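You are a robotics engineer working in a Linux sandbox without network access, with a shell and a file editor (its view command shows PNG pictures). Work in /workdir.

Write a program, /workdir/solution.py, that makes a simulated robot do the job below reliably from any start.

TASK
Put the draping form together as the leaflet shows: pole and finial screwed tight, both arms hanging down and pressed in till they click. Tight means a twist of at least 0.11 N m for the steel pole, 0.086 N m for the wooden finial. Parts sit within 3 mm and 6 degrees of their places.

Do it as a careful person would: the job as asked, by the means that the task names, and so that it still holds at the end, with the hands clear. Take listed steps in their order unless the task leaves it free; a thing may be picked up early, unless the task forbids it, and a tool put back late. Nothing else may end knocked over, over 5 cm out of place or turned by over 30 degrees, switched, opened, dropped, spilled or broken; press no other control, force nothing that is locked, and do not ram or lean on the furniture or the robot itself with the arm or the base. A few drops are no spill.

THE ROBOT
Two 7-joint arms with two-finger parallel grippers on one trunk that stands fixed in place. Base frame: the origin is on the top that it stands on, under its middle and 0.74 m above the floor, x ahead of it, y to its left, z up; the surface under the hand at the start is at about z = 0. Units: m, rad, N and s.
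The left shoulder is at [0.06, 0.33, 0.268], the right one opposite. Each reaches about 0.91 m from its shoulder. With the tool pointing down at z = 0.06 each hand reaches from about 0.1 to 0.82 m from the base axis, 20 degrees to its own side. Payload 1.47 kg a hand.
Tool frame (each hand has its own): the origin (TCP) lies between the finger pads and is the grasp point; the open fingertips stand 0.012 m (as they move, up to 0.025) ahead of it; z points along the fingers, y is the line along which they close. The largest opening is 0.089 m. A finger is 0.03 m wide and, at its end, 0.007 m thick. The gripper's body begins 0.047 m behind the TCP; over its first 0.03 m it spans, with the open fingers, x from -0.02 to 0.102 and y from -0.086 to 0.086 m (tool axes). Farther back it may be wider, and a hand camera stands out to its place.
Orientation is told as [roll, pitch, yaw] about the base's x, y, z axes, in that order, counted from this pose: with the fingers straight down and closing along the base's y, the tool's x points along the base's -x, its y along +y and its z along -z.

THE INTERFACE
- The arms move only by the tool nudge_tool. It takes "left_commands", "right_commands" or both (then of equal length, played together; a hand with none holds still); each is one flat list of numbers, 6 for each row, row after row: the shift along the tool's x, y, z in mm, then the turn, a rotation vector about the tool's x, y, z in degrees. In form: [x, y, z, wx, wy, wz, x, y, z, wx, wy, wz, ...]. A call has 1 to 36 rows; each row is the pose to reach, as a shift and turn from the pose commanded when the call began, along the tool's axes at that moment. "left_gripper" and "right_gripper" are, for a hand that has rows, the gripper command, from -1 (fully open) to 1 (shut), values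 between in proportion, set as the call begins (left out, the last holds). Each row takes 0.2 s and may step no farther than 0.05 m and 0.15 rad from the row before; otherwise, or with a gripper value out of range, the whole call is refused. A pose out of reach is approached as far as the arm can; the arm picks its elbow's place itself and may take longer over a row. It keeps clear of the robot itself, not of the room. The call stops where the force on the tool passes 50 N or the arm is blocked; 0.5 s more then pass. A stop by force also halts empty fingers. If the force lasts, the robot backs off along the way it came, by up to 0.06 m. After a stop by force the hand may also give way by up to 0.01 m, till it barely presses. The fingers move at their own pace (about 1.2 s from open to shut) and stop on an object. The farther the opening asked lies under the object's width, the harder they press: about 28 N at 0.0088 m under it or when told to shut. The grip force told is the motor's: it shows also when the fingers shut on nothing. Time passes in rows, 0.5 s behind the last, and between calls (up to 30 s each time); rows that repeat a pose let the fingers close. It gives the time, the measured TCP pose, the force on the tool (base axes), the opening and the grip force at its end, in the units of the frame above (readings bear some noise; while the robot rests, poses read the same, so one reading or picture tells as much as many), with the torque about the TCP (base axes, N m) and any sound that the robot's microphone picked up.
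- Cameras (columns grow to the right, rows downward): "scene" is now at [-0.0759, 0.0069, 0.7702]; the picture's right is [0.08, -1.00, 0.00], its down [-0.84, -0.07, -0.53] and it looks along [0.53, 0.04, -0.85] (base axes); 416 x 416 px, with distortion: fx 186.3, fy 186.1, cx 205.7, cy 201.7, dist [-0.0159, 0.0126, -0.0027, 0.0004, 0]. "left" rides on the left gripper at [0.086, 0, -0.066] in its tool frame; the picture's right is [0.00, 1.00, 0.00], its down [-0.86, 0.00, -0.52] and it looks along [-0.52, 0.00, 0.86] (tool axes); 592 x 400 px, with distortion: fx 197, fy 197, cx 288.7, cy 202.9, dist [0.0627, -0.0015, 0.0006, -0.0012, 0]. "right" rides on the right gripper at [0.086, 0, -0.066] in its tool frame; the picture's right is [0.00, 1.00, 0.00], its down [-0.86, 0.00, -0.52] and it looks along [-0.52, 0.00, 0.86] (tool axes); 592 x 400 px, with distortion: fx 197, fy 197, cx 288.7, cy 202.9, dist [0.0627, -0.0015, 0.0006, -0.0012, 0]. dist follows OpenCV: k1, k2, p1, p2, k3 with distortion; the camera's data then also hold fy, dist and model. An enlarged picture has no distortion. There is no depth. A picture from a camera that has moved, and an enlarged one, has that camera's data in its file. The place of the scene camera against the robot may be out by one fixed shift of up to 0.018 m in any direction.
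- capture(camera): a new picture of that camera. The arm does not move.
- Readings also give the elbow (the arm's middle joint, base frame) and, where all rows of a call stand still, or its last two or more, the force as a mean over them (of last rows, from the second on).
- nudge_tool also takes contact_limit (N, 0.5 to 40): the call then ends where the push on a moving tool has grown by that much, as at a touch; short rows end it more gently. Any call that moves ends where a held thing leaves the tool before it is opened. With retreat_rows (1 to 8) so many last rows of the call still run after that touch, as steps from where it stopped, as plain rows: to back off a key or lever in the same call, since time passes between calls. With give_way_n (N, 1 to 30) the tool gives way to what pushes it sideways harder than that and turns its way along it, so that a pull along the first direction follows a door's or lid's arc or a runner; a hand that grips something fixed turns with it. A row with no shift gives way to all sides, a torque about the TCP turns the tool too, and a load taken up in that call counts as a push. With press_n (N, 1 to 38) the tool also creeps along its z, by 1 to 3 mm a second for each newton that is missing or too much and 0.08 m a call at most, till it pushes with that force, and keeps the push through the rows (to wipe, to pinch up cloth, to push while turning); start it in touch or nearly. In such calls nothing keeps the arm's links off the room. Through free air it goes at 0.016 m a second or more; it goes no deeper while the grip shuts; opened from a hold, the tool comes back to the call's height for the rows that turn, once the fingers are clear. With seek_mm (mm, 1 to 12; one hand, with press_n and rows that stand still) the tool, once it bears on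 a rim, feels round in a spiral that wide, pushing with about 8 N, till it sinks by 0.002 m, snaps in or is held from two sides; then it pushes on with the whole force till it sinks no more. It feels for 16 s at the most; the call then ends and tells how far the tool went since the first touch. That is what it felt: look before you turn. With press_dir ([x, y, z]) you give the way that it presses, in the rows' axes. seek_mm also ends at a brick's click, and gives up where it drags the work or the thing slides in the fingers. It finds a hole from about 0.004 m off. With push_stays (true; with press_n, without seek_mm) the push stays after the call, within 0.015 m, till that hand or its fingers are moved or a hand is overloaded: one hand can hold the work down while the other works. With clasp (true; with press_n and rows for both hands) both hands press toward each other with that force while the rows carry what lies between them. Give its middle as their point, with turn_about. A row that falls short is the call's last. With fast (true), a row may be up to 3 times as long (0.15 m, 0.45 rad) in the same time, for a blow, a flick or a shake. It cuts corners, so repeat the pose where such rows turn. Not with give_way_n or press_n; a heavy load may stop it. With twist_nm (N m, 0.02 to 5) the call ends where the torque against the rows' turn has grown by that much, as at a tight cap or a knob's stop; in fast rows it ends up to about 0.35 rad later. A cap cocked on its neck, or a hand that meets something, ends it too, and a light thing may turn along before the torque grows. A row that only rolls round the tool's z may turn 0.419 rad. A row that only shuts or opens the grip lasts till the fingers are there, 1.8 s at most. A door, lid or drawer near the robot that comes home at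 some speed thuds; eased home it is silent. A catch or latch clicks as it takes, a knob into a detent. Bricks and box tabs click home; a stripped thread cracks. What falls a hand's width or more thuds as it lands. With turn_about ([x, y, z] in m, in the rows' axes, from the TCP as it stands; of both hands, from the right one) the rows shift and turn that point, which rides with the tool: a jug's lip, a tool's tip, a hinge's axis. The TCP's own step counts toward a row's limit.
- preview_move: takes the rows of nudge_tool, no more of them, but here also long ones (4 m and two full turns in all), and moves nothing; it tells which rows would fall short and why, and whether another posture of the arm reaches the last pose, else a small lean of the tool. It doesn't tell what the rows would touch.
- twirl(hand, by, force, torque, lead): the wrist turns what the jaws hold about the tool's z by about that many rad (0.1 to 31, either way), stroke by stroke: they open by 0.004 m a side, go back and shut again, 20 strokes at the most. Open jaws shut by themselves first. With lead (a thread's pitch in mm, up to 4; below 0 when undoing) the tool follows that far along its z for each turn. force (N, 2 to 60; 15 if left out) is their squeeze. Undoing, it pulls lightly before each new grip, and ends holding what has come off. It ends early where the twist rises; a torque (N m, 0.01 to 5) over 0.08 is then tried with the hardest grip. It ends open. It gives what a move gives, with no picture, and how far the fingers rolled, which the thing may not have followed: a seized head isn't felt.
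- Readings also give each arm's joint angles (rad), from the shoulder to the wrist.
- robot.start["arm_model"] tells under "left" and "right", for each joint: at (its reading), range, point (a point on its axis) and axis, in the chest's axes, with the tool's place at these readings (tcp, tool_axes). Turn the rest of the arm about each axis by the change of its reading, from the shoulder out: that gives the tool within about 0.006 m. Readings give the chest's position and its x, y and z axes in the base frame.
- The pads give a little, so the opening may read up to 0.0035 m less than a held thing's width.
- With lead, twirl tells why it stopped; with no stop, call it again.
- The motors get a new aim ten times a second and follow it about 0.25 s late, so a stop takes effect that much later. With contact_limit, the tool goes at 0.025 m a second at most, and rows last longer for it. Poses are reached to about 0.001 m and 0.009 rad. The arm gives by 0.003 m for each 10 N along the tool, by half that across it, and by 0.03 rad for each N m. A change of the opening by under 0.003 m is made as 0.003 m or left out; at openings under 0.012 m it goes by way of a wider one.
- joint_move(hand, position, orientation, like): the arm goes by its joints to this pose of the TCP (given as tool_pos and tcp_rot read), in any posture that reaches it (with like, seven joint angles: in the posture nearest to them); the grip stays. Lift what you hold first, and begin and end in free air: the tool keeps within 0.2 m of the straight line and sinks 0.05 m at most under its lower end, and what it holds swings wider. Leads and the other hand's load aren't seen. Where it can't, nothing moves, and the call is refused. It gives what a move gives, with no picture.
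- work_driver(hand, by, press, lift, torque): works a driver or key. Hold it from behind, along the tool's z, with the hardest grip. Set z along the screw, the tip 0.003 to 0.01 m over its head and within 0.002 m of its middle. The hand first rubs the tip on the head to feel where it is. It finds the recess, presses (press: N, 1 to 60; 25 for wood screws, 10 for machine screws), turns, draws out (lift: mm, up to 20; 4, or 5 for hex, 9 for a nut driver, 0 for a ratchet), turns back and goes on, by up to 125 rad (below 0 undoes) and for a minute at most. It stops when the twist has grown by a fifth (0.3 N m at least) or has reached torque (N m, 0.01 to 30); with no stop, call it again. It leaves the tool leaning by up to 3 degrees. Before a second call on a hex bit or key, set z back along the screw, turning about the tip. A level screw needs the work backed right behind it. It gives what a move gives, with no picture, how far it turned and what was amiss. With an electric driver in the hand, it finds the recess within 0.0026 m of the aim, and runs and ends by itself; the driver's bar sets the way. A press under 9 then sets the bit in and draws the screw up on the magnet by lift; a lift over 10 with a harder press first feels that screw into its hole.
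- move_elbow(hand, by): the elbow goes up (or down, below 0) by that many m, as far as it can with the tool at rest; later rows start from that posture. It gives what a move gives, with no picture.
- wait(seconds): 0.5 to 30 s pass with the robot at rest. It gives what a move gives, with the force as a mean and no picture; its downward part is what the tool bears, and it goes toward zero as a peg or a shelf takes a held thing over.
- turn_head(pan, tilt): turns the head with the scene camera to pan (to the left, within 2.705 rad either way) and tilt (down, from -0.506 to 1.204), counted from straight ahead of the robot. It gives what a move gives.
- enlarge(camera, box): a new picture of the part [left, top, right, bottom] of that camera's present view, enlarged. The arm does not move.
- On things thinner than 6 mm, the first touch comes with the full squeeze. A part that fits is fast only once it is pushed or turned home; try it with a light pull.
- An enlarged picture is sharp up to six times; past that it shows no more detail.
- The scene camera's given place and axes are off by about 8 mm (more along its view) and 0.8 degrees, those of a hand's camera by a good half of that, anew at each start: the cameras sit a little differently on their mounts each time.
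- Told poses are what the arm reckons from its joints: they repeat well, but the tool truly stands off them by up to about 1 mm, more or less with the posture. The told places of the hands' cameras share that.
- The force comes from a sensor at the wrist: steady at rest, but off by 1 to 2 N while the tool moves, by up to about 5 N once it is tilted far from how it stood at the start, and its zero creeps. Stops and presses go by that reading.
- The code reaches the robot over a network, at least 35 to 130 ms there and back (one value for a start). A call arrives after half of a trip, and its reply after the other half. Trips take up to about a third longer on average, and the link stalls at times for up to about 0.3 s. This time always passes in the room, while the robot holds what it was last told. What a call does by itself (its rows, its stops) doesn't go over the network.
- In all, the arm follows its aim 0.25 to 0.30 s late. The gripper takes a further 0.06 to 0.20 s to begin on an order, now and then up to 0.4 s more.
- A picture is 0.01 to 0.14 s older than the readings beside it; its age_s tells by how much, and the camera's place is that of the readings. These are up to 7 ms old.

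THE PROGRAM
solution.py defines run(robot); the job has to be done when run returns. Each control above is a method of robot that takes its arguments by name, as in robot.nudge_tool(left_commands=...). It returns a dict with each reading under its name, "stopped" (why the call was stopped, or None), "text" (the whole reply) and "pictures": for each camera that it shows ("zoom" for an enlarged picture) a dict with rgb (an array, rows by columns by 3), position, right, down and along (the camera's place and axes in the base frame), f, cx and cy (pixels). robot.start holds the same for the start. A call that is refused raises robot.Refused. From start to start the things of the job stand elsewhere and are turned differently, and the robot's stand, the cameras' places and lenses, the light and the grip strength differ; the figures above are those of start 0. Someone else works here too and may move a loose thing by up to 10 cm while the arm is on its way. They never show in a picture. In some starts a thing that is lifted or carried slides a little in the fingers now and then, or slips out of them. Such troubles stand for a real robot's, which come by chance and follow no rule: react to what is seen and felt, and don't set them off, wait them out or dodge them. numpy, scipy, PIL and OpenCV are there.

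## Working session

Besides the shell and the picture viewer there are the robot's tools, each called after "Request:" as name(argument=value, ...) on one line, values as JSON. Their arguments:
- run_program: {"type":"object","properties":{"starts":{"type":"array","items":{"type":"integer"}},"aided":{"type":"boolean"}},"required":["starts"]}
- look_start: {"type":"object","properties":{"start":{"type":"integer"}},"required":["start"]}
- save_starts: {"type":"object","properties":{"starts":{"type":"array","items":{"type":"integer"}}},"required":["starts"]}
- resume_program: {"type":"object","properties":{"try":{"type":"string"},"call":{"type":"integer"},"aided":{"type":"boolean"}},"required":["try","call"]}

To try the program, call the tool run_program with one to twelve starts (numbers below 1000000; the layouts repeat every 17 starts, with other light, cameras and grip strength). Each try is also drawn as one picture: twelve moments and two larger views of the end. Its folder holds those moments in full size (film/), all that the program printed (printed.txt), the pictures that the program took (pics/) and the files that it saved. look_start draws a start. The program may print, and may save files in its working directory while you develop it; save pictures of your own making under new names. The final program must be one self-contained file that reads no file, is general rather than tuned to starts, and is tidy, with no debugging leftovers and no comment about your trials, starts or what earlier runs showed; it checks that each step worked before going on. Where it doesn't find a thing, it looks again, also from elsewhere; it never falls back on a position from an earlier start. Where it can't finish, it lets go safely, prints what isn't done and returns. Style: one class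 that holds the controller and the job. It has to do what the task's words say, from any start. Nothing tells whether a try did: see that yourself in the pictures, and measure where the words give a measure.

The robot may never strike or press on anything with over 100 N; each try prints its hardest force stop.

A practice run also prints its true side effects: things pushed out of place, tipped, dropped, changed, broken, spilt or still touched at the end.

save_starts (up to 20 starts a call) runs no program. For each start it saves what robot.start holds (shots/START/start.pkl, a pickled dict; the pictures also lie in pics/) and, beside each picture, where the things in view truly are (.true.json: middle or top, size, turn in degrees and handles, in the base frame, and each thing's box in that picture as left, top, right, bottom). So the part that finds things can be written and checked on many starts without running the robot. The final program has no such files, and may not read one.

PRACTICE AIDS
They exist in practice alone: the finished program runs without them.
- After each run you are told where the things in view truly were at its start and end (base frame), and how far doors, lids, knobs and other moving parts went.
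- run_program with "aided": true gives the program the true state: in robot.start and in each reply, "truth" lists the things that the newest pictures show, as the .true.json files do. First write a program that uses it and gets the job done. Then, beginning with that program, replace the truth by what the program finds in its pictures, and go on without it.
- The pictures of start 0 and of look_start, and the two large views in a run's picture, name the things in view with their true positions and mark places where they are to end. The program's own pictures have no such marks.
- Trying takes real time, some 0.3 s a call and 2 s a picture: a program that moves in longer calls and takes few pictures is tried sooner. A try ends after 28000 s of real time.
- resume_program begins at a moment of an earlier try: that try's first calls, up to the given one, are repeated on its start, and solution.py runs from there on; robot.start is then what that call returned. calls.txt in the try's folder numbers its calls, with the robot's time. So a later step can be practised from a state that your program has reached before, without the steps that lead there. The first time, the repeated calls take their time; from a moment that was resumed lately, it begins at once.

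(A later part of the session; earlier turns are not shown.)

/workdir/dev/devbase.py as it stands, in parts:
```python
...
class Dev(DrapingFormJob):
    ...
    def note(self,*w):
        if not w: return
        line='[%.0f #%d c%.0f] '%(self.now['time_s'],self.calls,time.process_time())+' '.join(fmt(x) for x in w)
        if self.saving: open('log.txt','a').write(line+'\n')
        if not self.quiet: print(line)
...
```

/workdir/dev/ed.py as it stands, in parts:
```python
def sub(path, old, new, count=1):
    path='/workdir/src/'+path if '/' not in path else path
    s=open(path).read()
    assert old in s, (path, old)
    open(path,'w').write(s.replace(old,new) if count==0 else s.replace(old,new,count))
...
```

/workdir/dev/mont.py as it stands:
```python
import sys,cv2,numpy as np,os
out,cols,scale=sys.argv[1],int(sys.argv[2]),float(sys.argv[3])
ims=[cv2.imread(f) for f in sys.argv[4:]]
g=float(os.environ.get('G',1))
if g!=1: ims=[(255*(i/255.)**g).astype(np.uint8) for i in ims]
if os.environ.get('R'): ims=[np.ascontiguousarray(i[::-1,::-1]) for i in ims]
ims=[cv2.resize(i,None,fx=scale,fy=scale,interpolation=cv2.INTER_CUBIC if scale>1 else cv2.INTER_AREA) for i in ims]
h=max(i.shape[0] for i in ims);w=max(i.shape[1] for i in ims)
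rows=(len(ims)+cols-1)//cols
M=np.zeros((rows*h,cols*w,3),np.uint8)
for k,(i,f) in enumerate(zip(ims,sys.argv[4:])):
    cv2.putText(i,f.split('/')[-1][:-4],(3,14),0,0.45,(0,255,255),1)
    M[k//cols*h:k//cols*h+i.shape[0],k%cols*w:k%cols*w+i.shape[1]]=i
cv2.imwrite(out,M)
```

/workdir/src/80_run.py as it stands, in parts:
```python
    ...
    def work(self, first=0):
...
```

```bash
cd /workdir; sed -n 2260,2600p solution.py
```

```text
        """Chooses the hand that fetches an arm and then steadies the torso, the grips, and the torso's spin."""
        options, holds = self.pick_options(name, self.arm_grips(name)), [
            (inverse(grip.tools[0]), grip.penalty) for grip in GRIPS['shoulder']]
        best, choice = np.inf, None
        for giver in HANDS:
            for fetching, _, pick in [option for option in options if option[1] == giver][:1]:
                cost, angle, index = self.plan_spin(OTHER[giver], socket, holds, best - fetching)
                if angle is not None:
                    best, choice = fetching + cost, (giver, pick, GRIPS['shoulder'][index], angle)
        if choice is None:
            self.bring_near(name)
            raise Setback(f'no way was found to mount {name}')
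        return choice

    def spin_torso(self, angle):
        """Turns the torso on its pole by the finial."""
        if not angle or abs(angle) < 0.01:
            return
        hand = self.reach_finial(angle)
        self.set_opening(hand, 0)
        self.glide(hand, self.aims[hand] @ turn(-Z * angle), rest=3)
        self.things.update(self.spun(angle))
        self.leave_finial(hand)

    def meet(self, giver, grip):
        """Holds a load out and brings the other hand near to its grip on it; tells whether both hands got there."""
        taker, hold, opening = OTHER[giver], self.held[giver][1], self.opening(OTHER[giver])
        self.park(taker)
        inward = -0.8 * np.sign(self.arms[giver].points[0, 1])
        tools = np.array([frame(spot, self.random.normal((0, inward, -0.4), 0.5), self.random.normal(size=3))
                          for spot in self.random.uniform((.25, -.35, .12), (.65, .35, .45), (500, 3))])
        giving = np.stack([tools, tools @ shift(0, 0, -.07)], axis=1)
        backs = np.array([grip.tools[0] @ shift(0, 0, -back) for back in (.07, .03, 0)])
        taking = (tools @ hold)[:, None] @ backs
        postures, costs = self.rate(giver, giving, [self.situation(giver, other=None)] * 2, tries=8)
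        chosen = np.flatnonzero(np.isfinite(costs))
        costs[chosen] += self.rate(taker, taking[chosen], [self.situation(taker, opening, other=None)] * 3, tries=8)[1]
        by_shoulder = any(grip is other for other in GRIPS['shoulder'])
        beneath = self.distances(tools[:, :3, 3] * (1, 1, 0), self.scenery())[:, :-1].min(axis=1)
        costs += 4 * tools[:, 2, 3] + 10 * np.maximum(0.12 - beneath, 0) - 1.5 * by_shoulder * (tools @ hold)[:, :3, 0] @ unit((0, inward, 1))

        def situations(**changes):
            return [self.situation(taker, **changes)] + [self.situation(taker, touching=['hand'], **changes)] * 2

        for index in np.argsort(costs)[:min(20, np.isfinite(costs).sum())]:
            if (np.isfinite(self.rate(taker, taking[[index]], situations(other=self.standing_balls(giver, postures[index])))[1][0])
                    and self.travel(giver, postures[index], tools[index])):
                self.rest(giver)
                self.look_at_load(giver)
                if by_shoulder:
                    self.look_at_peg(giver)
                return self.go_to_best(taker, (self.load_pose(giver) @ backs)[None], situations()) is not None
        return False

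    def look_at_peg(self, hand):
        """Measures how a held arm has rolled in the fingers, with the other hand's camera from beyond its shoulder."""
        name, hold = self.held[hand]
        limb = self.load_pose(hand) @ LIMB
        lookouts = self.lookouts(np.zeros(3), (.15, .21), np.array([85, 72, 60]) * DEG, AROUND)
        eyes = (lookouts @ HAND_CAMERA)[:, :3, 3]
        view = self.look_at(OTHER[hand], limb[:3, 3], 0.035, limb @ lookouts, [],
                            12 * np.linalg.norm(eyes, axis=1) + 15 * np.linalg.norm(eyes[:, :2] + 0.02 * X[:2], axis=1))
        if view is not None:
            seen = self.best_roll([view], self.best_fit([view], [
                self.guess(name, self.load_pose(hand), (2, 2, .3, 1, 1, 3), pivot=limb)], (30, 20, 14, 8, 4, 2.5)), 6)
            self.held[hand] = name, hold @ LIMB @ turn(Z * bearing((inverse(limb) @ seen.pose @ LIMB)[:3, 0])) @ inverse(LIMB)

    def hand_over(self, giver, grip):
        """Passes a load to the other hand, which takes it with this grip."""
        taker, name, opening = OTHER[giver], self.held[giver][0], grip.width + 0.02
        self.set_opening(taker, opening)
        if not any(self.meet(giver, grip) for _ in range(3)):
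            raise Setback(f'{name} cannot be handed over')
        grasp = self.load_pose(giver) @ grip.tools[0]
        self.glide(taker, grasp @ shift(0, 0, -.04), rest=1)
        seen = self.guess(name, self.load_pose(giver), (2, 2, 2, .5, .5, .5), pivot=self.load_pose(giver))
        self.fit([self.zoom(taker, place(self.load_pose(giver), self.kind(name).points))], [seen], (20, 14, 8, 4, 2.5))
        grasp = seen.pose @ grip.tools[0]
        self.glide(taker, grasp, step=0.005, rest=1, contact_limit=4)
        self.steer(taker, (0, 0, 0), grasp[:3, 3])
        self.clasp(taker, name, seen.pose, grip.width, excess=0.001)
        self.held[giver] = None
        self.set_opening(giver, opening)
        self.glide(giver, self.aims[giver] @ shift(0, 0, -.07), rest=1)
        load = self.load_guess(taker)
        points = place(self.load_pose(taker), self.kind(name).points)
        self.fit([self.zoom(hand, points) for hand in HANDS], [load], (20, 14, 8, 4, 2.5))
        self.held[taker] = name, load.pose

    def hand_back(self):
        """Passes an arm that is held by its shoulder to the other hand, which can lay it down with its peg up."""
        for hand, load in list(self.held.items()):
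            if load and load[0].startswith('arm') and load[1][2, 2] > 0 and np.linalg.norm(load[1][:3, 3]) < 0.04:
                self.hand_over(hand, GRIPS['limb'][0])

    def present(self, hand, socket, gap, aside=(0, 0)):
        """Brings the held arm's peg on to a socket's axis, with this gap between the shoulders."""
        goal, hold = self.things['torso'] @ socket @ shift(*aside, -gap), self.held[hand][1]
        if self.glide(hand, goal @ inverse(hold), step=0.01, rest=1, contact_limit=5)['stopped']:
            raise Setback('the arm met something on its way to the socket')
        self.steer(hand, place(hold, 0.009 * Z), place(goal, 0.009 * Z), 0.3 * MM)

    def watch_socket(self, hand, socket, views):
        """Takes a hand's camera to the side of a socket, well round from earlier views; tells whether it got there."""
        seat = self.things['torso'] @ socket
        target = place(seat, -0.005 * Z)
        lookouts = self.lookouts(target, (.15, .2, .26), np.array((5, 20, 35, 50, 65, 80)) * DEG, AROUND)
        sights = (lookouts @ HAND_CAMERA)[:, :3, 2] @ seat[:3, :3]
        penalties = 12 * np.linalg.norm((lookouts @ HAND_CAMERA)[:, :3, 3] - target, axis=1) + 2 * np.abs(sights[:, 2] - 0.35)
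        for view in views:
            penalties += 6 * (unit(sights[:, :2]) @ unit(view.told[:3, 2] @ seat[:3, :2])) ** 2
        aslant = (sights[:, 2] > 0.12) & (sights[:, 2] < 0.6)
        return self.move_camera(hand, target, 0.03, lookouts[aslant], self.form, penalties[aslant])

    def joint_view(self, hand, socket):
        """The other hand's picture of a socket and of the shoulder that this hand holds to it."""
        return self.zoom(OTHER[hand], [(self.things['torso'] @ socket)[:3, 3], place(self.load_pose(hand), -0.015 * Z)], 0.022)

    def line_up_peg(self, hand, socket):
        """Measures the held arm and its socket in the same pictures, which the other hand takes from two sides."""
        name, views = self.held[hand][0], []
        for gap in (0.018, 0.014):
            if self.watch_socket(OTHER[hand], socket, views):
                if not views:
                    self.look_at_torso(OTHER[hand])
                self.present(hand, socket, gap)
                views.append(self.joint_view(hand, socket))
                hold = self.held[hand][1]
                load = self.best_fit(views, [self.guess(name, hold @ shift(up * MM, 0, out * MM), (1.5, 1.5, 1.5, 1, 1, 2), hand, hold)
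                                             for up in (0, 2, -2, 4, -4, 6) for out in (0, 2, -2)])
                load = self.best_roll(views, load, 12) if len(views) > 1 else load
                upper = self.upper_guess((1, 1, 1, .8, .8, 1))
                self.fit(views, [load, upper], (20, 14, 8, 4, 2.5))
                if min(load.score, upper.score) < 0.35:
                    raise Setback(f'{name} cannot be lined up with its socket')
                self.move_upper(upper.pose)
                self.held[hand] = name, load.pose
        if not views:
            raise Setback(f'the socket for {name} cannot be seen')
        if abs(bearing(self.held[hand][1][2:0:-1, 2])) > 20 * DEG:
            raise Setback(f'{name} sits askew in the fingers')

    def enter_peg(self, hand, socket):
        """Slips the peg lightly into its socket, and sees whether it went in or pushed the torso aside.

        How deep it got on the bevel tells how far off it was, and so where to try next."""
        spots = np.mgrid[-3:3.1:0.25, -3:3.1:0.25].reshape(2, -1).T * MM
        belief = np.exp(-0.5 * ((spots / (1.5 * MM)) ** 2).sum(axis=1))
        for attempt in range(8):
            aside = spots[belief.argmax()]
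            self.present(hand, socket, 0.013, aside)
            way = (self.things['torso'] @ socket)[:3, 2]
            self.slide(hand, 0.0095 * way, step=0.002, rest=1, contact_limit=2.5)
            guesses = [self.upper_guess((1, 1, .5, .5, .5, 1)) for _ in range(3)]
            for index, guess in enumerate(guesses):
                guess.pose = shift(0.003 * index * way) @ guess.pose
            self.move_upper(self.best_fit([self.joint_view(hand, socket)], guesses).pose)
            gap = self.shoulder_gap(hand, socket) / MM
            if gap < 6.8 + 0.3 * min(attempt, 4):
                return
            expected = np.interp(np.linalg.norm(spots - aside, axis=1) / MM, (0.4, 0.9, 2.4), (5, 7.2, 9.3))
            belief *= np.exp(-0.5 * ((min(gap, 9.3) - expected) / 0.8) ** 2) + 0.01
            self.slide(hand, -0.006 * way)
        raise Setback(f'the peg of {self.held[hand][0]} did not go into its socket')

    def shoulder_gap(self, hand, socket):
        return -(inverse(self.things['torso'] @ socket) @ self.load_pose(hand))[2, 3]

    def squeeze(self, hand, seat, most):
        """Pushes along a socket's axis while the other hand pushes back, till the catch snaps; tells whether it did."""
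        backer, way = OTHER[hand], seat[:3, 2]
        unloaded = {side: self.force(side) for side in HANDS}
        push = backing = 0.0
        snapped, pushes = False, []
        while not snapped and push < most and len(pushes) < 45 and not (len(pushes) > 5 and 8 < push < pushes[-5] + 1):
            steps = {hand: way * 0.9 * MM, backer: -way * np.clip(0.25 * (0.9 * push + 1.5 * (push > 2) - backing), -1, 1) * MM}
            snapped = self.heard(self.slide_both(steps), 'snap', 'click')
            push, backing = (unloaded[hand] - self.force(hand)) @ way, (self.force(backer) - unloaded[backer]) @ way
            pushes.append(push)
        for _ in range(4):
            if max(push, backing) > 2:
                self.slide_both({hand: -way * push * 0.25 * MM, backer: way * backing * 0.25 * MM})
                push, backing = (unloaded[hand] - self.force(hand)) @ way, (self.force(backer) - unloaded[backer]) @ way
        return snapped

    @staticmethod
    def heard(reply, *sounds):
        return any(sound in line for line in reply['text'].splitlines() if line.startswith('heard') for sound in sounds)

    def mount_arm(self, name, socket):
        if name in self.form:
            return
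        if self.pressing is None:
            self.empty_hands()
        if self.holder(name) is None:
            self.pressing = None
            self.inspect(name)
            self.pressing = giver, pick, _, angle = self.plan_pressing(name, socket)
            self.spin_torso(angle)
            self.take(giver, name, pick)
        giver, _, grip, _ = self.pressing
        hand = OTHER[giver]
        if self.held[giver]:
            self.hand_over(giver, grip)
        if self.approach(hand, *self.press_plan(hand, socket, self.held[hand][1])) is None:
            self.spin_torso(self.plan_spin(hand, socket, [(self.held[hand][1], 0)])[1])
            raise Setback(f'{name} cannot be brought to its socket')
        self.rest(hand)
        self.look_at_load(hand)
        self.present(hand, socket, 0.035)
        self.line_up_peg(hand, socket)
        self.enter_peg(hand, socket)
        self.hold_torso(giver)
        self.press_arm(hand, socket)

    def press_arm(self, hand, socket):
        """Presses the arm in till it clicks, lets go, and sees that it hangs there."""
        name, backer = self.held[hand][0], OTHER[hand]
        snapped = self.squeeze(hand, self.things['torso'] @ socket, 39)
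        if not snapped:
            self.slide(hand, -0.012 * (self.things['torso'] @ socket)[:3, 2], step=0.003, contact_limit=4)
            raise Setback(f'{name} did not click')
        self.held[hand], self.things[name] = None, self.things['torso'] @ socket
        self.form.append(name)
        self.set_opening(hand, self.opening(hand) + 2 * PLAY)
        self.glide(hand, self.aims[hand] @ shift(0, 0, -.07), rest=1)
        self.release_torso(backer)
        self.look_at_torso(backer)
        arm = self.guess(name, self.things[name], (2, 2, 2, 1, 1, 2), pivot=self.things[name])
        self.fit([self.zoom(hand, place(self.things[name], self.kind(name).points))], [arm], (20, 14, 8, 4, 2.5))
        if arm.score < 0.3:
            self.form.remove(name)
            self.things[name] = self.fallen(name, self.things[name])
            raise Setback(f'{name} did not stay in its socket')

    # ---- The whole of it ----

    def look_at_stand(self):
        """Measures from two sides where the part of the form below the torso stands."""
        guess = self.joint_guess({name: self.things[name] for name in self.form[:self.form.index('torso')]}, (3, 3, .2, 0, 0, 0))
        self.fit(self.views_of(place(guess.pose, 0.05 * Z), 0.06, (15, 30)), [guess], (30, 20, 14, 8, 4, 2.5))
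        if guess.score > 0.35:
            self.move_form(guess.pose)

    def sway(self):
        """How far the finial stands aside from the axis of the foot."""
        return (place(self.things['finial'], 0.02 * Z) - self.things['foot'][:3, 3]) * (1, 1, 0)

    def straighten(self):
        """The torso has play on its pole. Nipping the finial from two sides, right over the foot, sets it straight."""
        self.look_at_stand()
        hand = self.reach_finial(np.pi / 2)
        middle = np.r_[self.things['foot'][:2, 3], self.tool(hand)[2, 3]] - 0.15 * self.sway()
        for angle in (0, np.pi / 2):
            self.glide(hand, frame(middle, -Z, self.aims[hand][:3, 1]) @ turn(-Z * angle), rest=1)
            self.steer(hand, (0, 0, 0), middle)
            self.set_opening(hand, 0)
            self.rest(hand)
            self.set_opening(hand, 0.049)
        self.leave_finial(hand)
        if np.linalg.norm(self.sway()) > 2.3 * MM:
            raise Setback('the torso still leans')

    def back_off(self, hand):
        """Opens fingers that are shut on something they do not carry, and goes back to where the close work began."""
        self.aims[hand] = self.tool(hand)
        if self.held[hand] is None and self.opening(hand) > 0.003 and self.now[hand + '_finger_force'] > 5:
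            self.set_opening(hand, self.opening(hand) + PLAY)
        pose, posture = self.berths[hand]
        way = (pose - self.tool(hand))[:3, 3]
        if np.linalg.norm(way) > 0.003 and self.room(self.situation(hand), self.joints(hand)[None])[0] < 0:
            self.slide(hand, way, step=0.01, contact_limit=10)
        now, then = self.room(self.situation(hand), np.array([self.joints(hand), posture]))
        if now < min(then, 0) - 0.01 and np.linalg.norm((pose - self.tool(hand))[:3, 3]) < 0.02:
            self.swing(hand, posture, pose, False)

    def empty_hands(self):
        for hand in HANDS:
            if self.held[hand]:
                self.put_down(hand, self.any_rest(self.held[hand][0]))

    def persist(self, label, step, attempts=14):
        """Tries a step till it works, each time after a new look round; tells whether it did."""
        self.shunned = {hand: [] for hand in HANDS}
        for attempt in range(attempts):
            try:
                if attempt:
                    for hand in HANDS:
                        self.back_off(hand)
                if attempt % 4 == 2:
                    self.hand_back()
                if attempt % 2 == 0:
                    self.empty_hands()
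                if step != self.survey:
                    self.refresh()
                step()
                return True
            except Setback as setback:
                print(f'{label}: {setback}')
        return False

    def work(self):
        steps = [('finding the parts', self.survey), ('making room', self.make_room),
                 ('screwing the pole on', self.screw_pole), ('tightening the pole', self.tighten_pole),
                 ('the pincushion', lambda: self.stack('ring')), ('the cage', lambda: self.stack('cage')),
                 ('making room', self.make_room), ('the torso', lambda: self.stack('torso')),
                 ('the neck plate', lambda: self.stack('plate')), ('the finial', self.screw_finial),
                 ('the first arm', lambda: self.mount_arm('arm 1', SOCKETS[0])),
                 ('the second arm', lambda: self.mount_arm('arm 2', SOCKETS[1])),
                 ('setting the torso straight', self.straighten)]
        for index, (label, step) in enumerate(steps):
            if not self.persist(label, step) and step != self.make_room:
                print('Not done: ' + ', '.join(label for label, _ in steps[index:]))
                break
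        else:
            print('The draping form is put together.')
        self.withdraw()

    def withdraw(self):
        """Lets go of everything and takes both hands clear."""
        for action in (lambda: [self.back_off(hand) for hand in HANDS], self.empty_hands, self.empty_hands,
                       lambda: [self.park(hand) for hand in HANDS]):
            try:
                action()
            except Setback as setback:
                print(f'withdrawing: {setback}')


def run(robot):
    DrapingFormJob(robot).work()
```

```bash
cd /workdir; cat src/80_run.py | sed -n 38,98p; cat dev/ed.py; cat dev/sum.py; cat dev/sh.sh; df -h /workdir | tail -1; du -sh runs
```

```text
        way = (pose - self.tool(hand))[:3, 3]
        if np.linalg.norm(way) > 0.003 and self.room(self.situation(hand), self.joints(hand)[None])[0] < 0:
            self.slide(hand, way, step=0.01, contact_limit=10)
        now, then = self.room(self.situation(hand), np.array([self.joints(hand), posture]))
        if now < min(then, 0) - 0.01 and np.linalg.norm((pose - self.tool(hand))[:3, 3]) < 0.02:
            self.swing(hand, posture, pose, False)

    def empty_hands(self):
        for hand in HANDS:
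            if self.held[hand]:
                self.put_down(hand, self.any_rest(self.held[hand][0]))

    def persist(self, label, step, attempts=14):
        """Tries a step till it works, each time after a new look round; tells whether it did."""
        self.shunned = {hand: [] for hand in HANDS}
        for attempt in range(attempts):
            try:
                if attempt:
                    for hand in HANDS:
                        self.back_off(hand)
                if attempt % 4 == 2:
                    self.hand_back()
                if attempt % 2 == 0:
                    self.empty_hands()
                if step != self.survey:
                    self.refresh()
                step()
                return True
            except Setback as setback:
                print(f'{label}: {setback}')
                self.note('SETBACK', label, setback)
                self.mark(f'setback_{self.stage}_{attempt}')
        return False

    def work(self, first=0):
        steps = [('finding the parts', self.survey), ('making room', self.make_room),
                 ('screwing the pole on', self.screw_pole), ('tightening the pole', self.tighten_pole),
                 ('the pincushion', lambda: self.stack('ring')), ('the cage', lambda: self.stack('cage')),
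                 ('making room', self.make_room), ('the torso', lambda: self.stack('torso')),
                 ('the neck plate', lambda: self.stack('plate')), ('the finial', self.screw_finial),
                 ('the first arm', lambda: self.mount_arm('arm 1', SOCKETS[0])),
                 ('the second arm', lambda: self.mount_arm('arm 2', SOCKETS[1])),
                 ('setting the torso straight', self.straighten)]
        for index, (label, step) in list(enumerate(steps))[first:]:
            self.stage = index
            if not self.persist(label, step) and step != self.make_room:
                print('Not done: ' + ', '.join(label for label, _ in steps[index:]))
                break
            self.mark(f'step{index}')
        else:
            print('The draping form is put together.')
        self.withdraw()

    def withdraw(self):
        """Lets go of everything and takes both hands clear."""
        for action in (lambda: [self.back_off(hand) for hand in HANDS], self.empty_hands, self.empty_hands,
                       lambda: [self.park(hand) for hand in HANDS]):
            try:
                action()
            except Setback as setback:
                print(f'withdrawing: {setback}')
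def sub(path, old, new, count=1):
    path='/workdir/src/'+path if '/' not in path else path
    s=open(path).read()
    assert old in s, (path, old)
    open(path,'w').write(s.replace(old,new) if count==0 else s.replace(old,new,count))
def cut(path, start, end, new):
    path='/workdir/src/'+path if '/' not in path else path
    s=open(path).read()
    a=s.index(start); b=s.index(end,a) if end else len(s)
    open(path,'w').write(s[:a]+new+s[b:])
import sys,glob,re,os
# usage: sum.py RUNPREFIX  -> one short story per try
for d in sorted(glob.glob('/workdir/runs/'+sys.argv[1]+'*')):
    for f in sorted(glob.glob(d+'/**/log.txt',recursive=True)):
        L=open(f).read().splitlines(); out=[]
        for l in L:
            m=re.match(r'\[(\d+) #(\d+) c(\d+)\] (.*)',l)
            if not m: out.append(l[-150:]); continue
            t,n,c,w=m.groups()
            if w.startswith('MARK step'): out.append('s%s@%s'%(w[9:],n))
            elif w.startswith(('REFUSED','STRAYED')):
                if not out or not out[-1].startswith(w[:3]+'#'): out.append(w[:3]+'#'+n)
                else: out[-1]+='+'
            elif w.startswith(('SETBACK','Traceback')): out.append('\n   #%s %s'%(n,w[:110] if w.startswith('SETB') else w[:60]))
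            elif w.startswith(('pressed','trued','collar','finial twists')): out.append('<%s>'%(w[:12]+' '+' '.join(re.findall(r'\[[^\]]*\]',w)[0].split()[-3:]) if w.startswith(('collar','finial')) else w[:18]))
        print(os.path.dirname(f)[14:],'t=%s cpu=%s calls=%s:'%(t,c,n),' '.join(out))
f() { awk -v a=$2 -v b=$3 '{n=substr($2,2)+0; if (n>=a && n<=b) print}' /workdir/runs/$1/log.txt | grep -v "  best\|MARK\|  option\|squeeze\|relax" | sed 's/^\[[0-9]* //; s/ c[0-9]*\]//' | cut -c1-150; }
m() { d=/workdir/runs/$1; c=$2; s=$3; shift 3; fs=(); for p in "$@"; do fs+=($d/fit_$p*); done; python3 /workdir/dev/mont.py /tmp/a.png $c $s "${fs[@]}"; }
/dev/vda        252G  9.2G   72G  12% /
7.7G	runs
```

```bash
cd /workdir; cp -r src /tmp/src_051; python3 - <<'E'
exec(open('/workdir/dev/ed.py').read())
sub('80_run.py','''        """Tries a step till it works, each time after a new look round; tells whether it did."""''','''        """Tries a step till it works, each time after a new look round; tells whether it did.

        A refused call or any other fault is met like a setback, so that the hands are never left in the work."""''')
sub('80_run.py','''            except Setback as setback:
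                print(f'{label}: {setback}')
                self.note('SETBACK', label, setback)
''','''            except Exception as setback:
                print(f'{label}: {setback}')
                self.note('SETBACK', label, setback, '' if isinstance(setback, Setback) else '\\n' + traceback.format_exc())
''')
sub('80_run.py','''            except Setback as setback:
                print(f'withdrawing: {setback}')''','''            except Exception as setback:
                print(f'withdrawing: {setback}')''')
E
grep -n "^def moved" -B3 src/*.py | head; grep -n "^AROUND" -B4 src/*.py; tail -5 src/05_shapes.py; head -4 src/07_parts.py; tail -4 src/30_vision.py; head -4 src/35_finding.py
python3 dev/build.py dev/devbase.py dev/e8.py
```

```text
src/05_shapes.py-31-    return SimpleNamespace(**{field: np.concatenate([getattr(skin, field) for skin in skins])
src/05_shapes.py-32-                              for field in ('triangles', 'edges', 'sharp')})
src/05_shapes.py-33-
src/05_shapes.py:34:def moved(skin, pose):
src/07_parts.py-123-TIPPING = {'finial': (.023, .027, .006), 'pole': (.08, .015, .005), 'ring': (.012, .054, .008), 'plate': (.004, .036, .005),
src/07_parts.py-124-           'torso': (.245, .037, .01)}
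src/07_parts.py-125-
src/07_parts.py-126-
src/07_parts.py:127:AROUND = np.arange(24) * np.pi / 12
def moved(skin, pose):
    edges = np.concatenate([place(pose, skin.edges[:, :2]), skin.edges[:, 2:] @ pose[:3, :3].T], axis=1)
    return SimpleNamespace(triangles=place(pose, skin.triangles), edges=edges, sharp=skin.sharp)


def rod(start, end, radius):
    start, end = np.array(start, float), np.array(end, float)
    length = np.linalg.norm(end - start)
    return lathe([(radius, 0), (radius, length)], frame(start * MM, end - start, (.3, 1, 0)), sides=6, crease=np.pi)
            self.mounts[hand] = np.eye(4)
            raise Setback(f'the {hand} camera could not be checked against the foot')
        self.things['foot'] = foot.pose


    # ---- Finding things ----

    @staticmethod
```

Request:
run_program(starts=[102,104,105,106,107,109])

```text
start 102: the program ran to its end; ended at 1609 s after 893 calls; force stops 0; side effects: none; picture: runs/051_start102/film.png
truly, at the start (base frame, m): cast iron foot middle [0.277, -0.034, 0.022], turned -37.0 degrees; ring pincushion middle [0.385, 0.065, 0.012], turned -106.0 degrees; skirt cage middle [0.24, 0.32, 0.039], turned -46.0 degrees; linen torso middle [0.459, -0.081, 0.131], turned -43.0 degrees; neck plate middle [0.354, -0.226, 0.005], turned 175.0 degrees; steel pole middle [0.187, 0.171, 0.119], turned -70.0 degrees; wooden finial middle [0.177, 0.022, 0.013], turned -39.0 degrees; padded arm middle [0.564, -0.344, 0.016], turned 143.0 degrees; padded arm middle [0.511, -0.183, 0.016], turned 138.0 degrees; draping form leaflet middle [0.475, 0.361, 0.133], turned -72.0 degrees; peg block middle [0.197, 0.143, 0.015], turned -70.0 degrees
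truly, at the end (base frame, m): cast iron foot middle [0.277, -0.034, 0.022], turned -37.0 degrees; ring pincushion middle [0.278, -0.034, 0.058], turned -106.0 degrees; skirt cage middle [0.277, -0.034, 0.131], turned -33.0 degrees; linen torso middle [0.277, -0.034, 0.302], turned -108.0 degrees; neck plate middle [0.278, -0.034, 0.42], turned 124.0 degrees; wooden finial middle [0.278, -0.033, 0.445], turned -78.0 degrees; padded arm middle [0.253, -0.105, 0.281], turned -18.0 degrees; padded arm middle [0.3, 0.038, 0.28], turned 162.0 degrees
the pincushion: the ring is not where it was
the first arm: the arm 1 slipped out of the fingers
The draping form is put together.

start 104: the program ran to its end; ended at 1730 s after 964 calls; force stops 0; side effects: none; picture: runs/051_start104/film.png
truly, at the start (base frame, m): cast iron foot middle [0.392, -0.026, 0.022], turned 30.0 degrees; ring pincushion middle [0.309, 0.176, 0.012], turned -52.0 degrees; skirt cage middle [0.24, 0.307, 0.039], turned -79.0 degrees; linen torso middle [0.604, -0.119, 0.131], turned 0.0 degrees; neck plate middle [0.253, -0.067, 0.005], turned -113.0 degrees; steel pole middle [0.211, 0.127, 0.119], turned -75.0 degrees; wooden finial middle [0.283, 0.078, 0.013], turned 3.0 degrees; padded arm middle [0.526, -0.385, 0.016], turned 124.0 degrees; padded arm middle [0.408, -0.308, 0.016], turned 110.0 degrees; draping form leaflet middle [0.458, 0.354, 0.133], turned -60.0 degrees; peg block middle [0.218, 0.098, 0.015], turned -75.0 degrees
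truly, at the end (base frame, m): cast iron foot middle [0.392, -0.026, 0.022], turned 30.0 degrees; ring pincushion middle [0.393, -0.026, 0.058], turned 8.0 degrees; skirt cage middle [0.392, -0.026, 0.131], turned -139.0 degrees; linen torso middle [0.392, -0.026, 0.302], turned -94.0 degrees; neck plate middle [0.393, -0.026, 0.42], turned 73.0 degrees; steel pole middle [0.392, -0.026, 0.133], turned -100.0 degrees; wooden finial middle [0.393, -0.027, 0.445], turned 139.0 degrees; padded arm middle [0.397, 0.049, 0.281], turned 176.0 degrees; padded arm middle [0.387, -0.101, 0.28], turned -4.0 degrees
setting the torso straight: the torso still leans
setting the torso straight: the torso still leans
The draping form is put together.

start 105: the program ran to its end; ended at 1755 s after 1006 calls; force stops 0; side effects: none; picture: runs/051_start105/film.png
truly, at the start (base frame, m): cast iron foot middle [0.259, -0.057, 0.022], turned 156.0 degrees; ring pincushion middle [0.289, 0.16, 0.012], turned -64.0 degrees; skirt cage middle [0.212, 0.265, 0.039], turned -52.0 degrees; linen torso middle [0.497, -0.044, 0.131], turned -72.0 degrees; neck plate middle [0.209, -0.234, 0.005], turned 37.0 degrees; steel pole middle [0.147, 0.129, 0.119], turned -64.0 degrees; wooden finial middle [0.383, 0.124, 0.013], turned -22.0 degrees; padded arm middle [0.553, -0.253, 0.016], turned 95.0 degrees; padded arm middle [0.396, -0.202, 0.016], turned 101.0 degrees; draping form leaflet middle [0.453, 0.374, 0.133], turned -69.0 degrees; peg block middle [0.16, 0.102, 0.015], turned -64.0 degrees
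truly, at the end (base frame, m): cast iron foot middle [0.258, -0.058, 0.022], turned 154.0 degrees; ring pincushion middle [0.258, -0.058, 0.058], turned -131.0 degrees; skirt cage middle [0.258, -0.058, 0.131], turned -87.0 degrees; linen torso middle [0.258, -0.058, 0.302], turned -117.0 degrees; neck plate middle [0.258, -0.059, 0.42], turned 77.0 degrees; wooden finial middle [0.258, -0.058, 0.445], turned -75.0 degrees; padded arm middle [0.224, -0.125, 0.28], turned -27.0 degrees; padded arm middle [0.294, 0.009, 0.281], turned 153.0 degrees
screwing the pole on: the pole did not go down on to its seat
screwing the pole on: the pole slipped out of the fingers
the neck plate: the plate slipped out of the fingers
The draping form is put together.

start 106: the program ran to its end; ended at 2504 s after 1484 calls; force stops 0; side effects: none; picture: runs/051_start106/film.png
truly, at the start (base frame, m): cast iron foot middle [0.308, 0.157, 0.022], turned 129.0 degrees; ring pincushion middle [0.403, 0.336, 0.012], turned -118.0 degrees; skirt cage middle [0.438, 0.492, 0.039], turned -89.0 degrees; linen torso middle [0.399, -0.057, 0.131], turned 104.0 degrees; neck plate middle [0.17, 0.094, 0.005], turned 179.0 degrees; steel pole middle [0.269, 0.4, 0.119], turned -128.0 degrees; wooden finial middle [0.203, 0.41, 0.013], turned 92.0 degrees; padded arm middle [0.149, -0.192, 0.016], turned 90.0 degrees; padded arm middle [0.238, -0.133, 0.016], turned 30.0 degrees; peg block middle [0.251, 0.376, 0.015], turned -128.0 degrees; draping form leaflet middle [0.678, 0.25, 0.133], turned -114.0 degrees
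truly, at the end (base frame, m): cast iron foot middle [0.308, 0.158, 0.022], turned 126.0 degrees; ring pincushion middle [0.308, 0.158, 0.058], turned -154.0 degrees; skirt cage middle [0.308, 0.158, 0.131], turned -13.0 degrees; linen torso middle [0.309, 0.158, 0.302], turned 127.0 degrees; neck plate middle [0.31, 0.159, 0.42], turned 37.0 degrees; steel pole middle [0.308, 0.158, 0.133], turned -172.0 degrees; wooden finial middle [0.309, 0.159, 0.445], turned 161.0 degrees; padded arm middle [0.353, 0.097, 0.281], turned 37.0 degrees; padded arm middle [0.265, 0.219, 0.28], turned -143.0 degrees
the cage: the cage is not where it was
the first arm: arm 1 did not click
the first arm: arm 1 cannot be brought to its socket
setting the torso straight: the torso still leans
setting the torso straight: the torso still leans
setting the torso straight: the torso still leans
setting the torso straight: the torso still leans
setting the torso straight: the torso still leans
setting the torso straight: the torso still leans
setting the torso straight: the torso still leans
setting the torso straight: the torso still leans
setting the torso straight: the torso still leans
setting the torso straight: the torso still leans
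The draping form is put together.

start 107: the program ran to its end; ended at 1633 s after 968 calls; force stops 0; side effects: none; picture: runs/051_start107/film.png
truly, at the start (base frame, m): cast iron foot middle [0.252, -0.086, 0.022], turned 31.0 degrees; ring pincushion middle [0.254, 0.113, 0.012], turned -44.0 degrees; skirt cage middle [0.233, 0.311, 0.039], turned -73.0 degrees; linen torso middle [0.525, -0.103, 0.131], turned -58.0 degrees; neck plate middle [0.353, -0.172, 0.005], turned 89.0 degrees; steel pole middle [0.147, 0.097, 0.119], turned -86.0 degrees; wooden finial middle [0.365, 0.047, 0.015], turned -120.0 degrees; padded arm middle [0.523, -0.36, 0.016], turned 92.0 degrees; padded arm middle [0.357, -0.332, 0.016], turned 122.0 degrees; draping form leaflet middle [0.514, 0.303, 0.133], turned -69.0 degrees; peg block middle [0.149, 0.067, 0.015], turned -86.0 degrees
truly, at the end (base frame, m): cast iron foot middle [0.253, -0.084, 0.022], turned 28.0 degrees; ring pincushion middle [0.254, -0.084, 0.058], turned -29.0 degrees; skirt cage middle [0.253, -0.084, 0.131], turned -50.0 degrees; linen torso middle [0.253, -0.084, 0.302], turned -122.0 degrees; neck plate middle [0.254, -0.085, 0.42], turned -10.0 degrees; wooden finial middle [0.255, -0.084, 0.445], turned 92.0 degrees; padded arm middle [0.293, -0.02, 0.28], turned 148.0 degrees; padded arm middle [0.212, -0.147, 0.281], turned -32.0 degrees
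making room: the plate is not where it was
setting the torso straight: the torso still leans
The draping form is put together.

start 109: the program ran to its end; ended at 1626 s after 845 calls; force stops 0; side effects: none; picture: runs/051_start109/film.png
truly, at the start (base frame, m): cast iron foot middle [0.35, 0.102, 0.022], turned -86.0 degrees; ring pincushion middle [0.271, 0.462, 0.012], turned 163.0 degrees; skirt cage middle [0.501, 0.416, 0.039], turned -114.0 degrees; linen torso middle [0.451, -0.097, 0.131], turned 17.0 degrees; neck plate middle [0.191, 0.187, 0.005], turned 3.0 degrees; steel pole middle [0.351, 0.326, 0.119], turned -129.0 degrees; wooden finial middle [0.191, 0.108, 0.015], turned 58.0 degrees; padded arm middle [0.191, -0.167, 0.016], turned 88.0 degrees; padded arm middle [0.196, -0.099, 0.016], turned 87.0 degrees; draping form leaflet middle [0.65, 0.35, 0.133], turned -100.0 degrees; peg block middle [0.332, 0.303, 0.015], turned -129.0 degrees
truly, at the end (base frame, m): cast iron foot middle [0.356, 0.094, 0.022], turned -93.0 degrees; ring pincushion middle [0.356, 0.094, 0.058], turned 111.0 degrees; skirt cage middle [0.356, 0.094, 0.131], turned -8.0 degrees; linen torso middle [0.354, 0.094, 0.302], turned -80.0 degrees; neck plate middle [0.354, 0.094, 0.42], turned 59.0 degrees; steel pole middle [0.356, 0.094, 0.133], turned -162.0 degrees; wooden finial middle [0.354, 0.094, 0.445], turned 31.0 degrees; padded arm middle [0.342, 0.168, 0.28], turned -170.0 degrees; padded arm middle [0.368, 0.02, 0.28], turned 10.0 degrees
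The draping form is put together.
```

```bash
cd /workdir; python3 dev/sum.py 051
```

```text
051_start102 t=1600 cpu=236 calls=886: s0@95 s1@154 s2@224 <collar 11 [0 0.1309 0.2139 0.2129]> s3@250 
   #272 SETBACK the pincushion the ring is not where it was  s4@335 s5@387 s6@393 s7@439 s8@484 <finial twist 0 0.14 0.16]> s9@591 
   #630 SETBACK the first arm the arm 1 slipped out of the fingers  REF#687++ <pressed True -0.05> s10@730 REF#780 <pressed True 0.541> s11@848 s12@886
051_start104 t=1722 cpu=226 calls=962: s0@80 s1@151 s2@222 <collar 39 [0 0.1471 0.1561 0.1677]> s3@245 s4@302 s5@354 s6@360 s7@412 s8@464 <trued up 8.793 [-1> <finial twist 0.13 0.22 0.26]> s9@578 <pressed True 0.204> s10@700 <pressed True -0.48> s11@842 
   #886 SETBACK setting the torso straight the torso still leans  
   #923 SETBACK setting the torso straight the torso still leans  s12@962
051_start105 t=1746 cpu=253 calls=1002: s0@77 s1@151 
   #245 SETBACK screwing the pole on the pole did not go down on to its seat  
   #247 SETBACK screwing the pole on the pole slipped out of the fingers  s2@318 <collar 38 [0 0.0216 0.1633 0.229]> s3@347 s4@403 s5@450 s6@456 s7@498 
   #525 SETBACK the neck plate the plate slipped out of the fingers  s8@608 <trued up 7.358 [-0> <finial twist 0.12 0.16 0.16]> s9@721 <pressed True -0.45> s10@842 <pressed True -0.30> s11@968 s12@1002
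051_start106 t=2495 cpu=416 calls=1469: s0@97 s1@114 <trued up 0.9357 [-> s2@193 <collar 36 [0 0.1413 0.1697 0.1578]> s3@213 s4@275 
   #293 SETBACK the cage the cage is not where it was  s5@334 REF#361+++ s6@407 s7@461 REF#493++ s8@518 <finial twist 0.13 0.14 0.16]> s9@625 REF#675++ <pressed False -10.> 
   #770 SETBACK the first arm arm 1 did not click  
   #793 SETBACK the first arm arm 1 cannot be brought to its socket  REF#796++ <pressed True 0.152> s10@947 <pressed True -0.04> s11@1078 
   #1119 SETBACK setting the torso straight the torso still leans  
   #1157 SETBACK setting the torso straight the torso still leans  
   #1193 SETBACK setting the torso straight the torso still leans  
   #1228 SETBACK setting the torso straight the torso still leans  
   #1261 SETBACK setting the torso straight the torso still leans  
   #1292 SETBACK setting the torso straight the torso still leans  
   #1328 SETBACK setting the torso straight the torso still leans  
   #1365 SETBACK setting the torso straight the torso still leans  
   #1402 SETBACK setting the torso straight the torso still leans  
   #1436 SETBACK setting the torso straight the torso still leans  s12@1469
051_start107 t=1625 cpu=237 calls=966: s0@81 
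   #164 SETBACK making room the plate is not where it was  s1@204 s2@282 <collar 37 [0 0.1486 0.2762 0.2308]> s3@313 s4@375 s5@421 s6@440 s7@493 s8@537 <finial twist 0.12 0.15 0.18]> s9@646 <pressed True 0.394> s10@770 <pressed True 1.308> s11@890 
   #930 SETBACK setting the torso straight the torso still leans  s12@966
051_start109 t=1617 cpu=214 calls=840: s0@83 s1@90 s2@157 <collar 28 [0 0.1303 0.1942 0.2013]> s3@180 s4@237 s5@281 s6@286 s7@335 REF#364+ s8@392 <finial twist 0.12 0.14 0.15]> s9@548 <pressed True 0.976> s10@670 REF#731 <pressed True 0.980> s11@802 s12@840
```

```bash
cd /workdir; source dev/sh.sh; sed -n 1,32p src/80_run.py; f 051_start106 1078 1469 | grep -v "^#[0-9]* *went\|travel" | head -90
```

```text
    # ---- The whole of it ----

    def look_at_stand(self):
        """Measures from two sides where the part of the form below the torso stands."""
        guess = self.joint_guess({name: self.things[name] for name in self.form[:self.form.index('torso')]}, (3, 3, .2, 0, 0, 0))
        self.fit(self.views_of(place(guess.pose, 0.05 * Z), 0.06, (15, 30)), [guess], (30, 20, 14, 8, 4, 2.5))
        self.note('stand', guess.score, guess.count, (guess.pose - self.things['foot'])[:3, 3] / MM)
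        if guess.score > 0.35:
            self.move_form(guess.pose)

    def sway(self):
        """How far the finial stands aside from the axis of the foot."""
        return (place(self.things['finial'], 0.02 * Z) - self.things['foot'][:3, 3]) * (1, 1, 0)

    def straighten(self):
        """The torso has play on its pole. Nipping the finial from two sides, right over the foot, sets it straight."""
        self.look_at_stand()
        hand = self.reach_finial(np.pi / 2)
        middle = np.r_[self.things['foot'][:2, 3], self.tool(hand)[2, 3]] - 0.15 * self.sway()
        for angle in (0, np.pi / 2):
            self.glide(hand, frame(middle, -Z, self.aims[hand][:3, 1]) @ turn(-Z * angle), rest=1)
            self.steer(hand, (0, 0, 0), middle)
            self.set_opening(hand, 0)
            self.rest(hand)
            self.set_opening(hand, 0.049)
        self.leave_finial(hand)
        self.note('straight', self.sway() / MM)
        if np.linalg.norm(self.sway()) > 2.3 * MM:
            raise Setback('the torso still leans')

    def back_off(self, hand):
#1078 hangs 0.9505 99 [-0.72 0.84 -1.27] [0.085 -0.4273 -0.307]
#1087 refresh 0.8244 296 [2.34 -0.25 -0.03] []
#1096 stand 0.5714 1307 [0.2101 0.9531 0.673]
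#1101 upper 0.8032 447 [0.8387 -0.9859 -0.1933] [0.3606 -0.4447 0.7659]
#1119 upper 0.6742 523 [0.02 -1.28 0.09] [-0.2527 0.4932 0.1598]
#1119 straight [0.80 5.26 0.00]
#1119 SETBACK setting the torso straight the torso still leans 
#1125 refresh 0.85 294 [1.24 0.50 -0.01] []
#1134 stand 0.5589 1309 [0.4344 0.0748 0.4095]
#1139 upper 0.7108 501 [-0.2961 -0.17 -0.0905] [0.0546 0.0279 -0.0289]
#1157 upper 0.6654 511 [0.2205 0.0979 -0.219] [-0.0541 0.1595 0.0935]
#1157 straight [1.61 5.18 0.00]
#1157 SETBACK setting the torso straight the torso still leans 
#1162 refresh 0.8623 292 [1.38 0.44 0.01] []
#1170 stand 0.6079 1315 [0.1573 0.0601 0.263]
#1178 upper 0.7108 502 [-0.1608 -0.1159 -0.0272] [0.1613 0.1562 -0.0888]
#1193 upper 0.6723 513 [0.3434 0.3505 -0.1701] [-0.1438 -0.2769 0.1819]
#1193 straight [1.21 5.34 0.00]
#1193 SETBACK setting the torso straight the torso still leans 
#1198 refresh 0.8515 290 [1.11 0.22 0.01] []
#1207 stand 0.6154 1314 [0.0152 0.3506 0.2165]
#1213 upper 0.6969 528 [-0.5328 -0.2689 0.0574] [0.1603 0.1728 -0.0787]
#1228 upper 0.6899 428 [0.4329 -0.0907 -0.181] [-0.1235 -0.1267 0.0208]
#1228 straight [1.33 4.80 0.00]
#1228 SETBACK setting the torso straight the torso still leans 
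#1233 refresh 0.8805 294 [0.9619 0.131 0.0231] []
#1241 stand 0.6311 1317 [-0.02 0.0003 0.0934]
#1247 upper 0.6813 491 [-0.3536 -0.2482 -0.0233] [0.1233 0.2409 -0.0206]
#1261 upper 0.6732 514 [0.3241 0.1107 -0.1874] [-0.0707 -0.1069 0.1696]
#1261 straight [1.93 4.42 0.00]
#1261 SETBACK setting the torso straight the torso still leans 
#1266 refresh 0.8743 291 [0.9413 0.1788 0.0185] []
#1275 stand 0.5695 1532 [-0.1003 -0.27 0.1791]
#1280 upper 0.7787 389 [-0.08 1.35 -0.15] [0.4435 -0.0438 -0.2124]
#1292 upper 0.6533 567 [-0.00 -1.24 0.10] [-0.0108 0.2764 0.1582]
#1292 straight [2.97 2.45 0.00]
#1292 SETBACK setting the torso straight the torso still leans 
#1298 refresh 0.8532 289 [0.8475 0.3376 0.0023] []
#1306 stand 0.6216 1318 [0.3766 0.2384 -0.0725]
#1313 upper 0.6778 525 [-0.2866 -0.3784 0.0764] [0.0764 0.0187 -0.0909]
#1328 upper 0.7049 423 [-0.0097 0.3182 -0.1436] [-0.0256 -0.3958 -0.0304]
#1328 straight [0.87 2.14 0.00]
#1328 SETBACK setting the torso straight the torso still leans 
#1333 refresh 0.8598 295 [0.9418 0.1579 0.0195] []
#1341 stand 0.5714 1539 [-0.2686 0.1253 0.1033]
#1347 upper 0.6885 499 [0.0295 -0.5979 -0.07] [0.0649 0.2022 -0.1054]
#1365 upper 0.6683 510 [0.1197 0.4246 -0.1243] [-0.5674 -0.1062 0.1645]
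#1365 straight [1.48 4.37 0.00]
#1365 SETBACK setting the torso straight the torso still leans 
#1370 refresh 0.8683 287 [1.03 0.32 0.02] []
#1378 stand 0.6414 1317 [0.0849 -0.3496 -0.1411]
#1384 upper 0.6765 507 [-0.1806 -0.0363 0.0151] [0.0764 0.0953 -0.1803]
#1402 upper 0.6905 511 [0.3833 0.341 -0.0685] [0.4317 -0.1005 0.2763]
#1402 straight [1.65 2.25 0.00]
#1402 SETBACK setting the torso straight the torso still leans 
#1407 refresh 0.8622 289 [1.21 0.10 0.01] []
#1417 stand 0.6471 1316 [0.2296 -0.0692 -0.027]
#1423 upper 0.6618 491 [-0.5741 -0.1675 0.0538] [0.0548 0.1006 -0.2279]
#1436 upper 0.6873 506 [0.0156 0.2694 -0.04] [-0.5022 -0.0319 0.1918]
#1436 straight [1.42 4.49 0.00]
#1436 SETBACK setting the torso straight the torso still leans 
#1441 refresh 0.8498 291 [1.33 0.33 0.02] []
#1449 stand 0.5622 1489 [-0.1507 0.2078 0.1848]
#1454 upper 0.7821 437 [0.3278 0.9553 -0.1579] [0.4362 -0.0753 -0.1092]
#1469 upper 0.661 530 [-0.62 -1.17 0.08] [0.1602 0.0895 0.0397]
#1469 straight [1.20 1.42 0.00]
```

```bash
cd /workdir; source dev/sh.sh; for s in 102 104 105 107 109; do echo == $s; grep -i "sway\|stand\b" runs/051_start$s/log.txt | tail -8 | cut -c1-170; done; ls runs/051_start109 | grep -v "^fit_\|^rec_\|^state_"
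```

```text
== 102
[1566 #866 c226] stand 0.6803 1360 [-1.29 0.86 0.57]
== 104
[1567 #862 c194] stand 0.4981 1297 [0.5351 0.6614 0.6177]
[1628 #902 c205] stand 0.5295 1471 [-0.0041 -0.043 0.3909]
[1682 #938 c216] stand 0.5972 1483 [0.0205 0.1188 0.1279]
== 105
[1715 #982 c243] stand 0.6177 1509 [-0.9319 0.4744 0.2507]
== 107
[1538 #909 c215] stand 0.6113 1355 [0.9703 0.1913 0.2389]
[1594 #948 c227] stand 0.5221 1453 [1.03 -0.14 0.58]
== 109
[1581 #818 c205] stand 0.5932 1474 [4.84 -8.94 0.73]
calls.txt
film
film.png
log.txt
pics
printed.txt
replies.txt
solution.py
```

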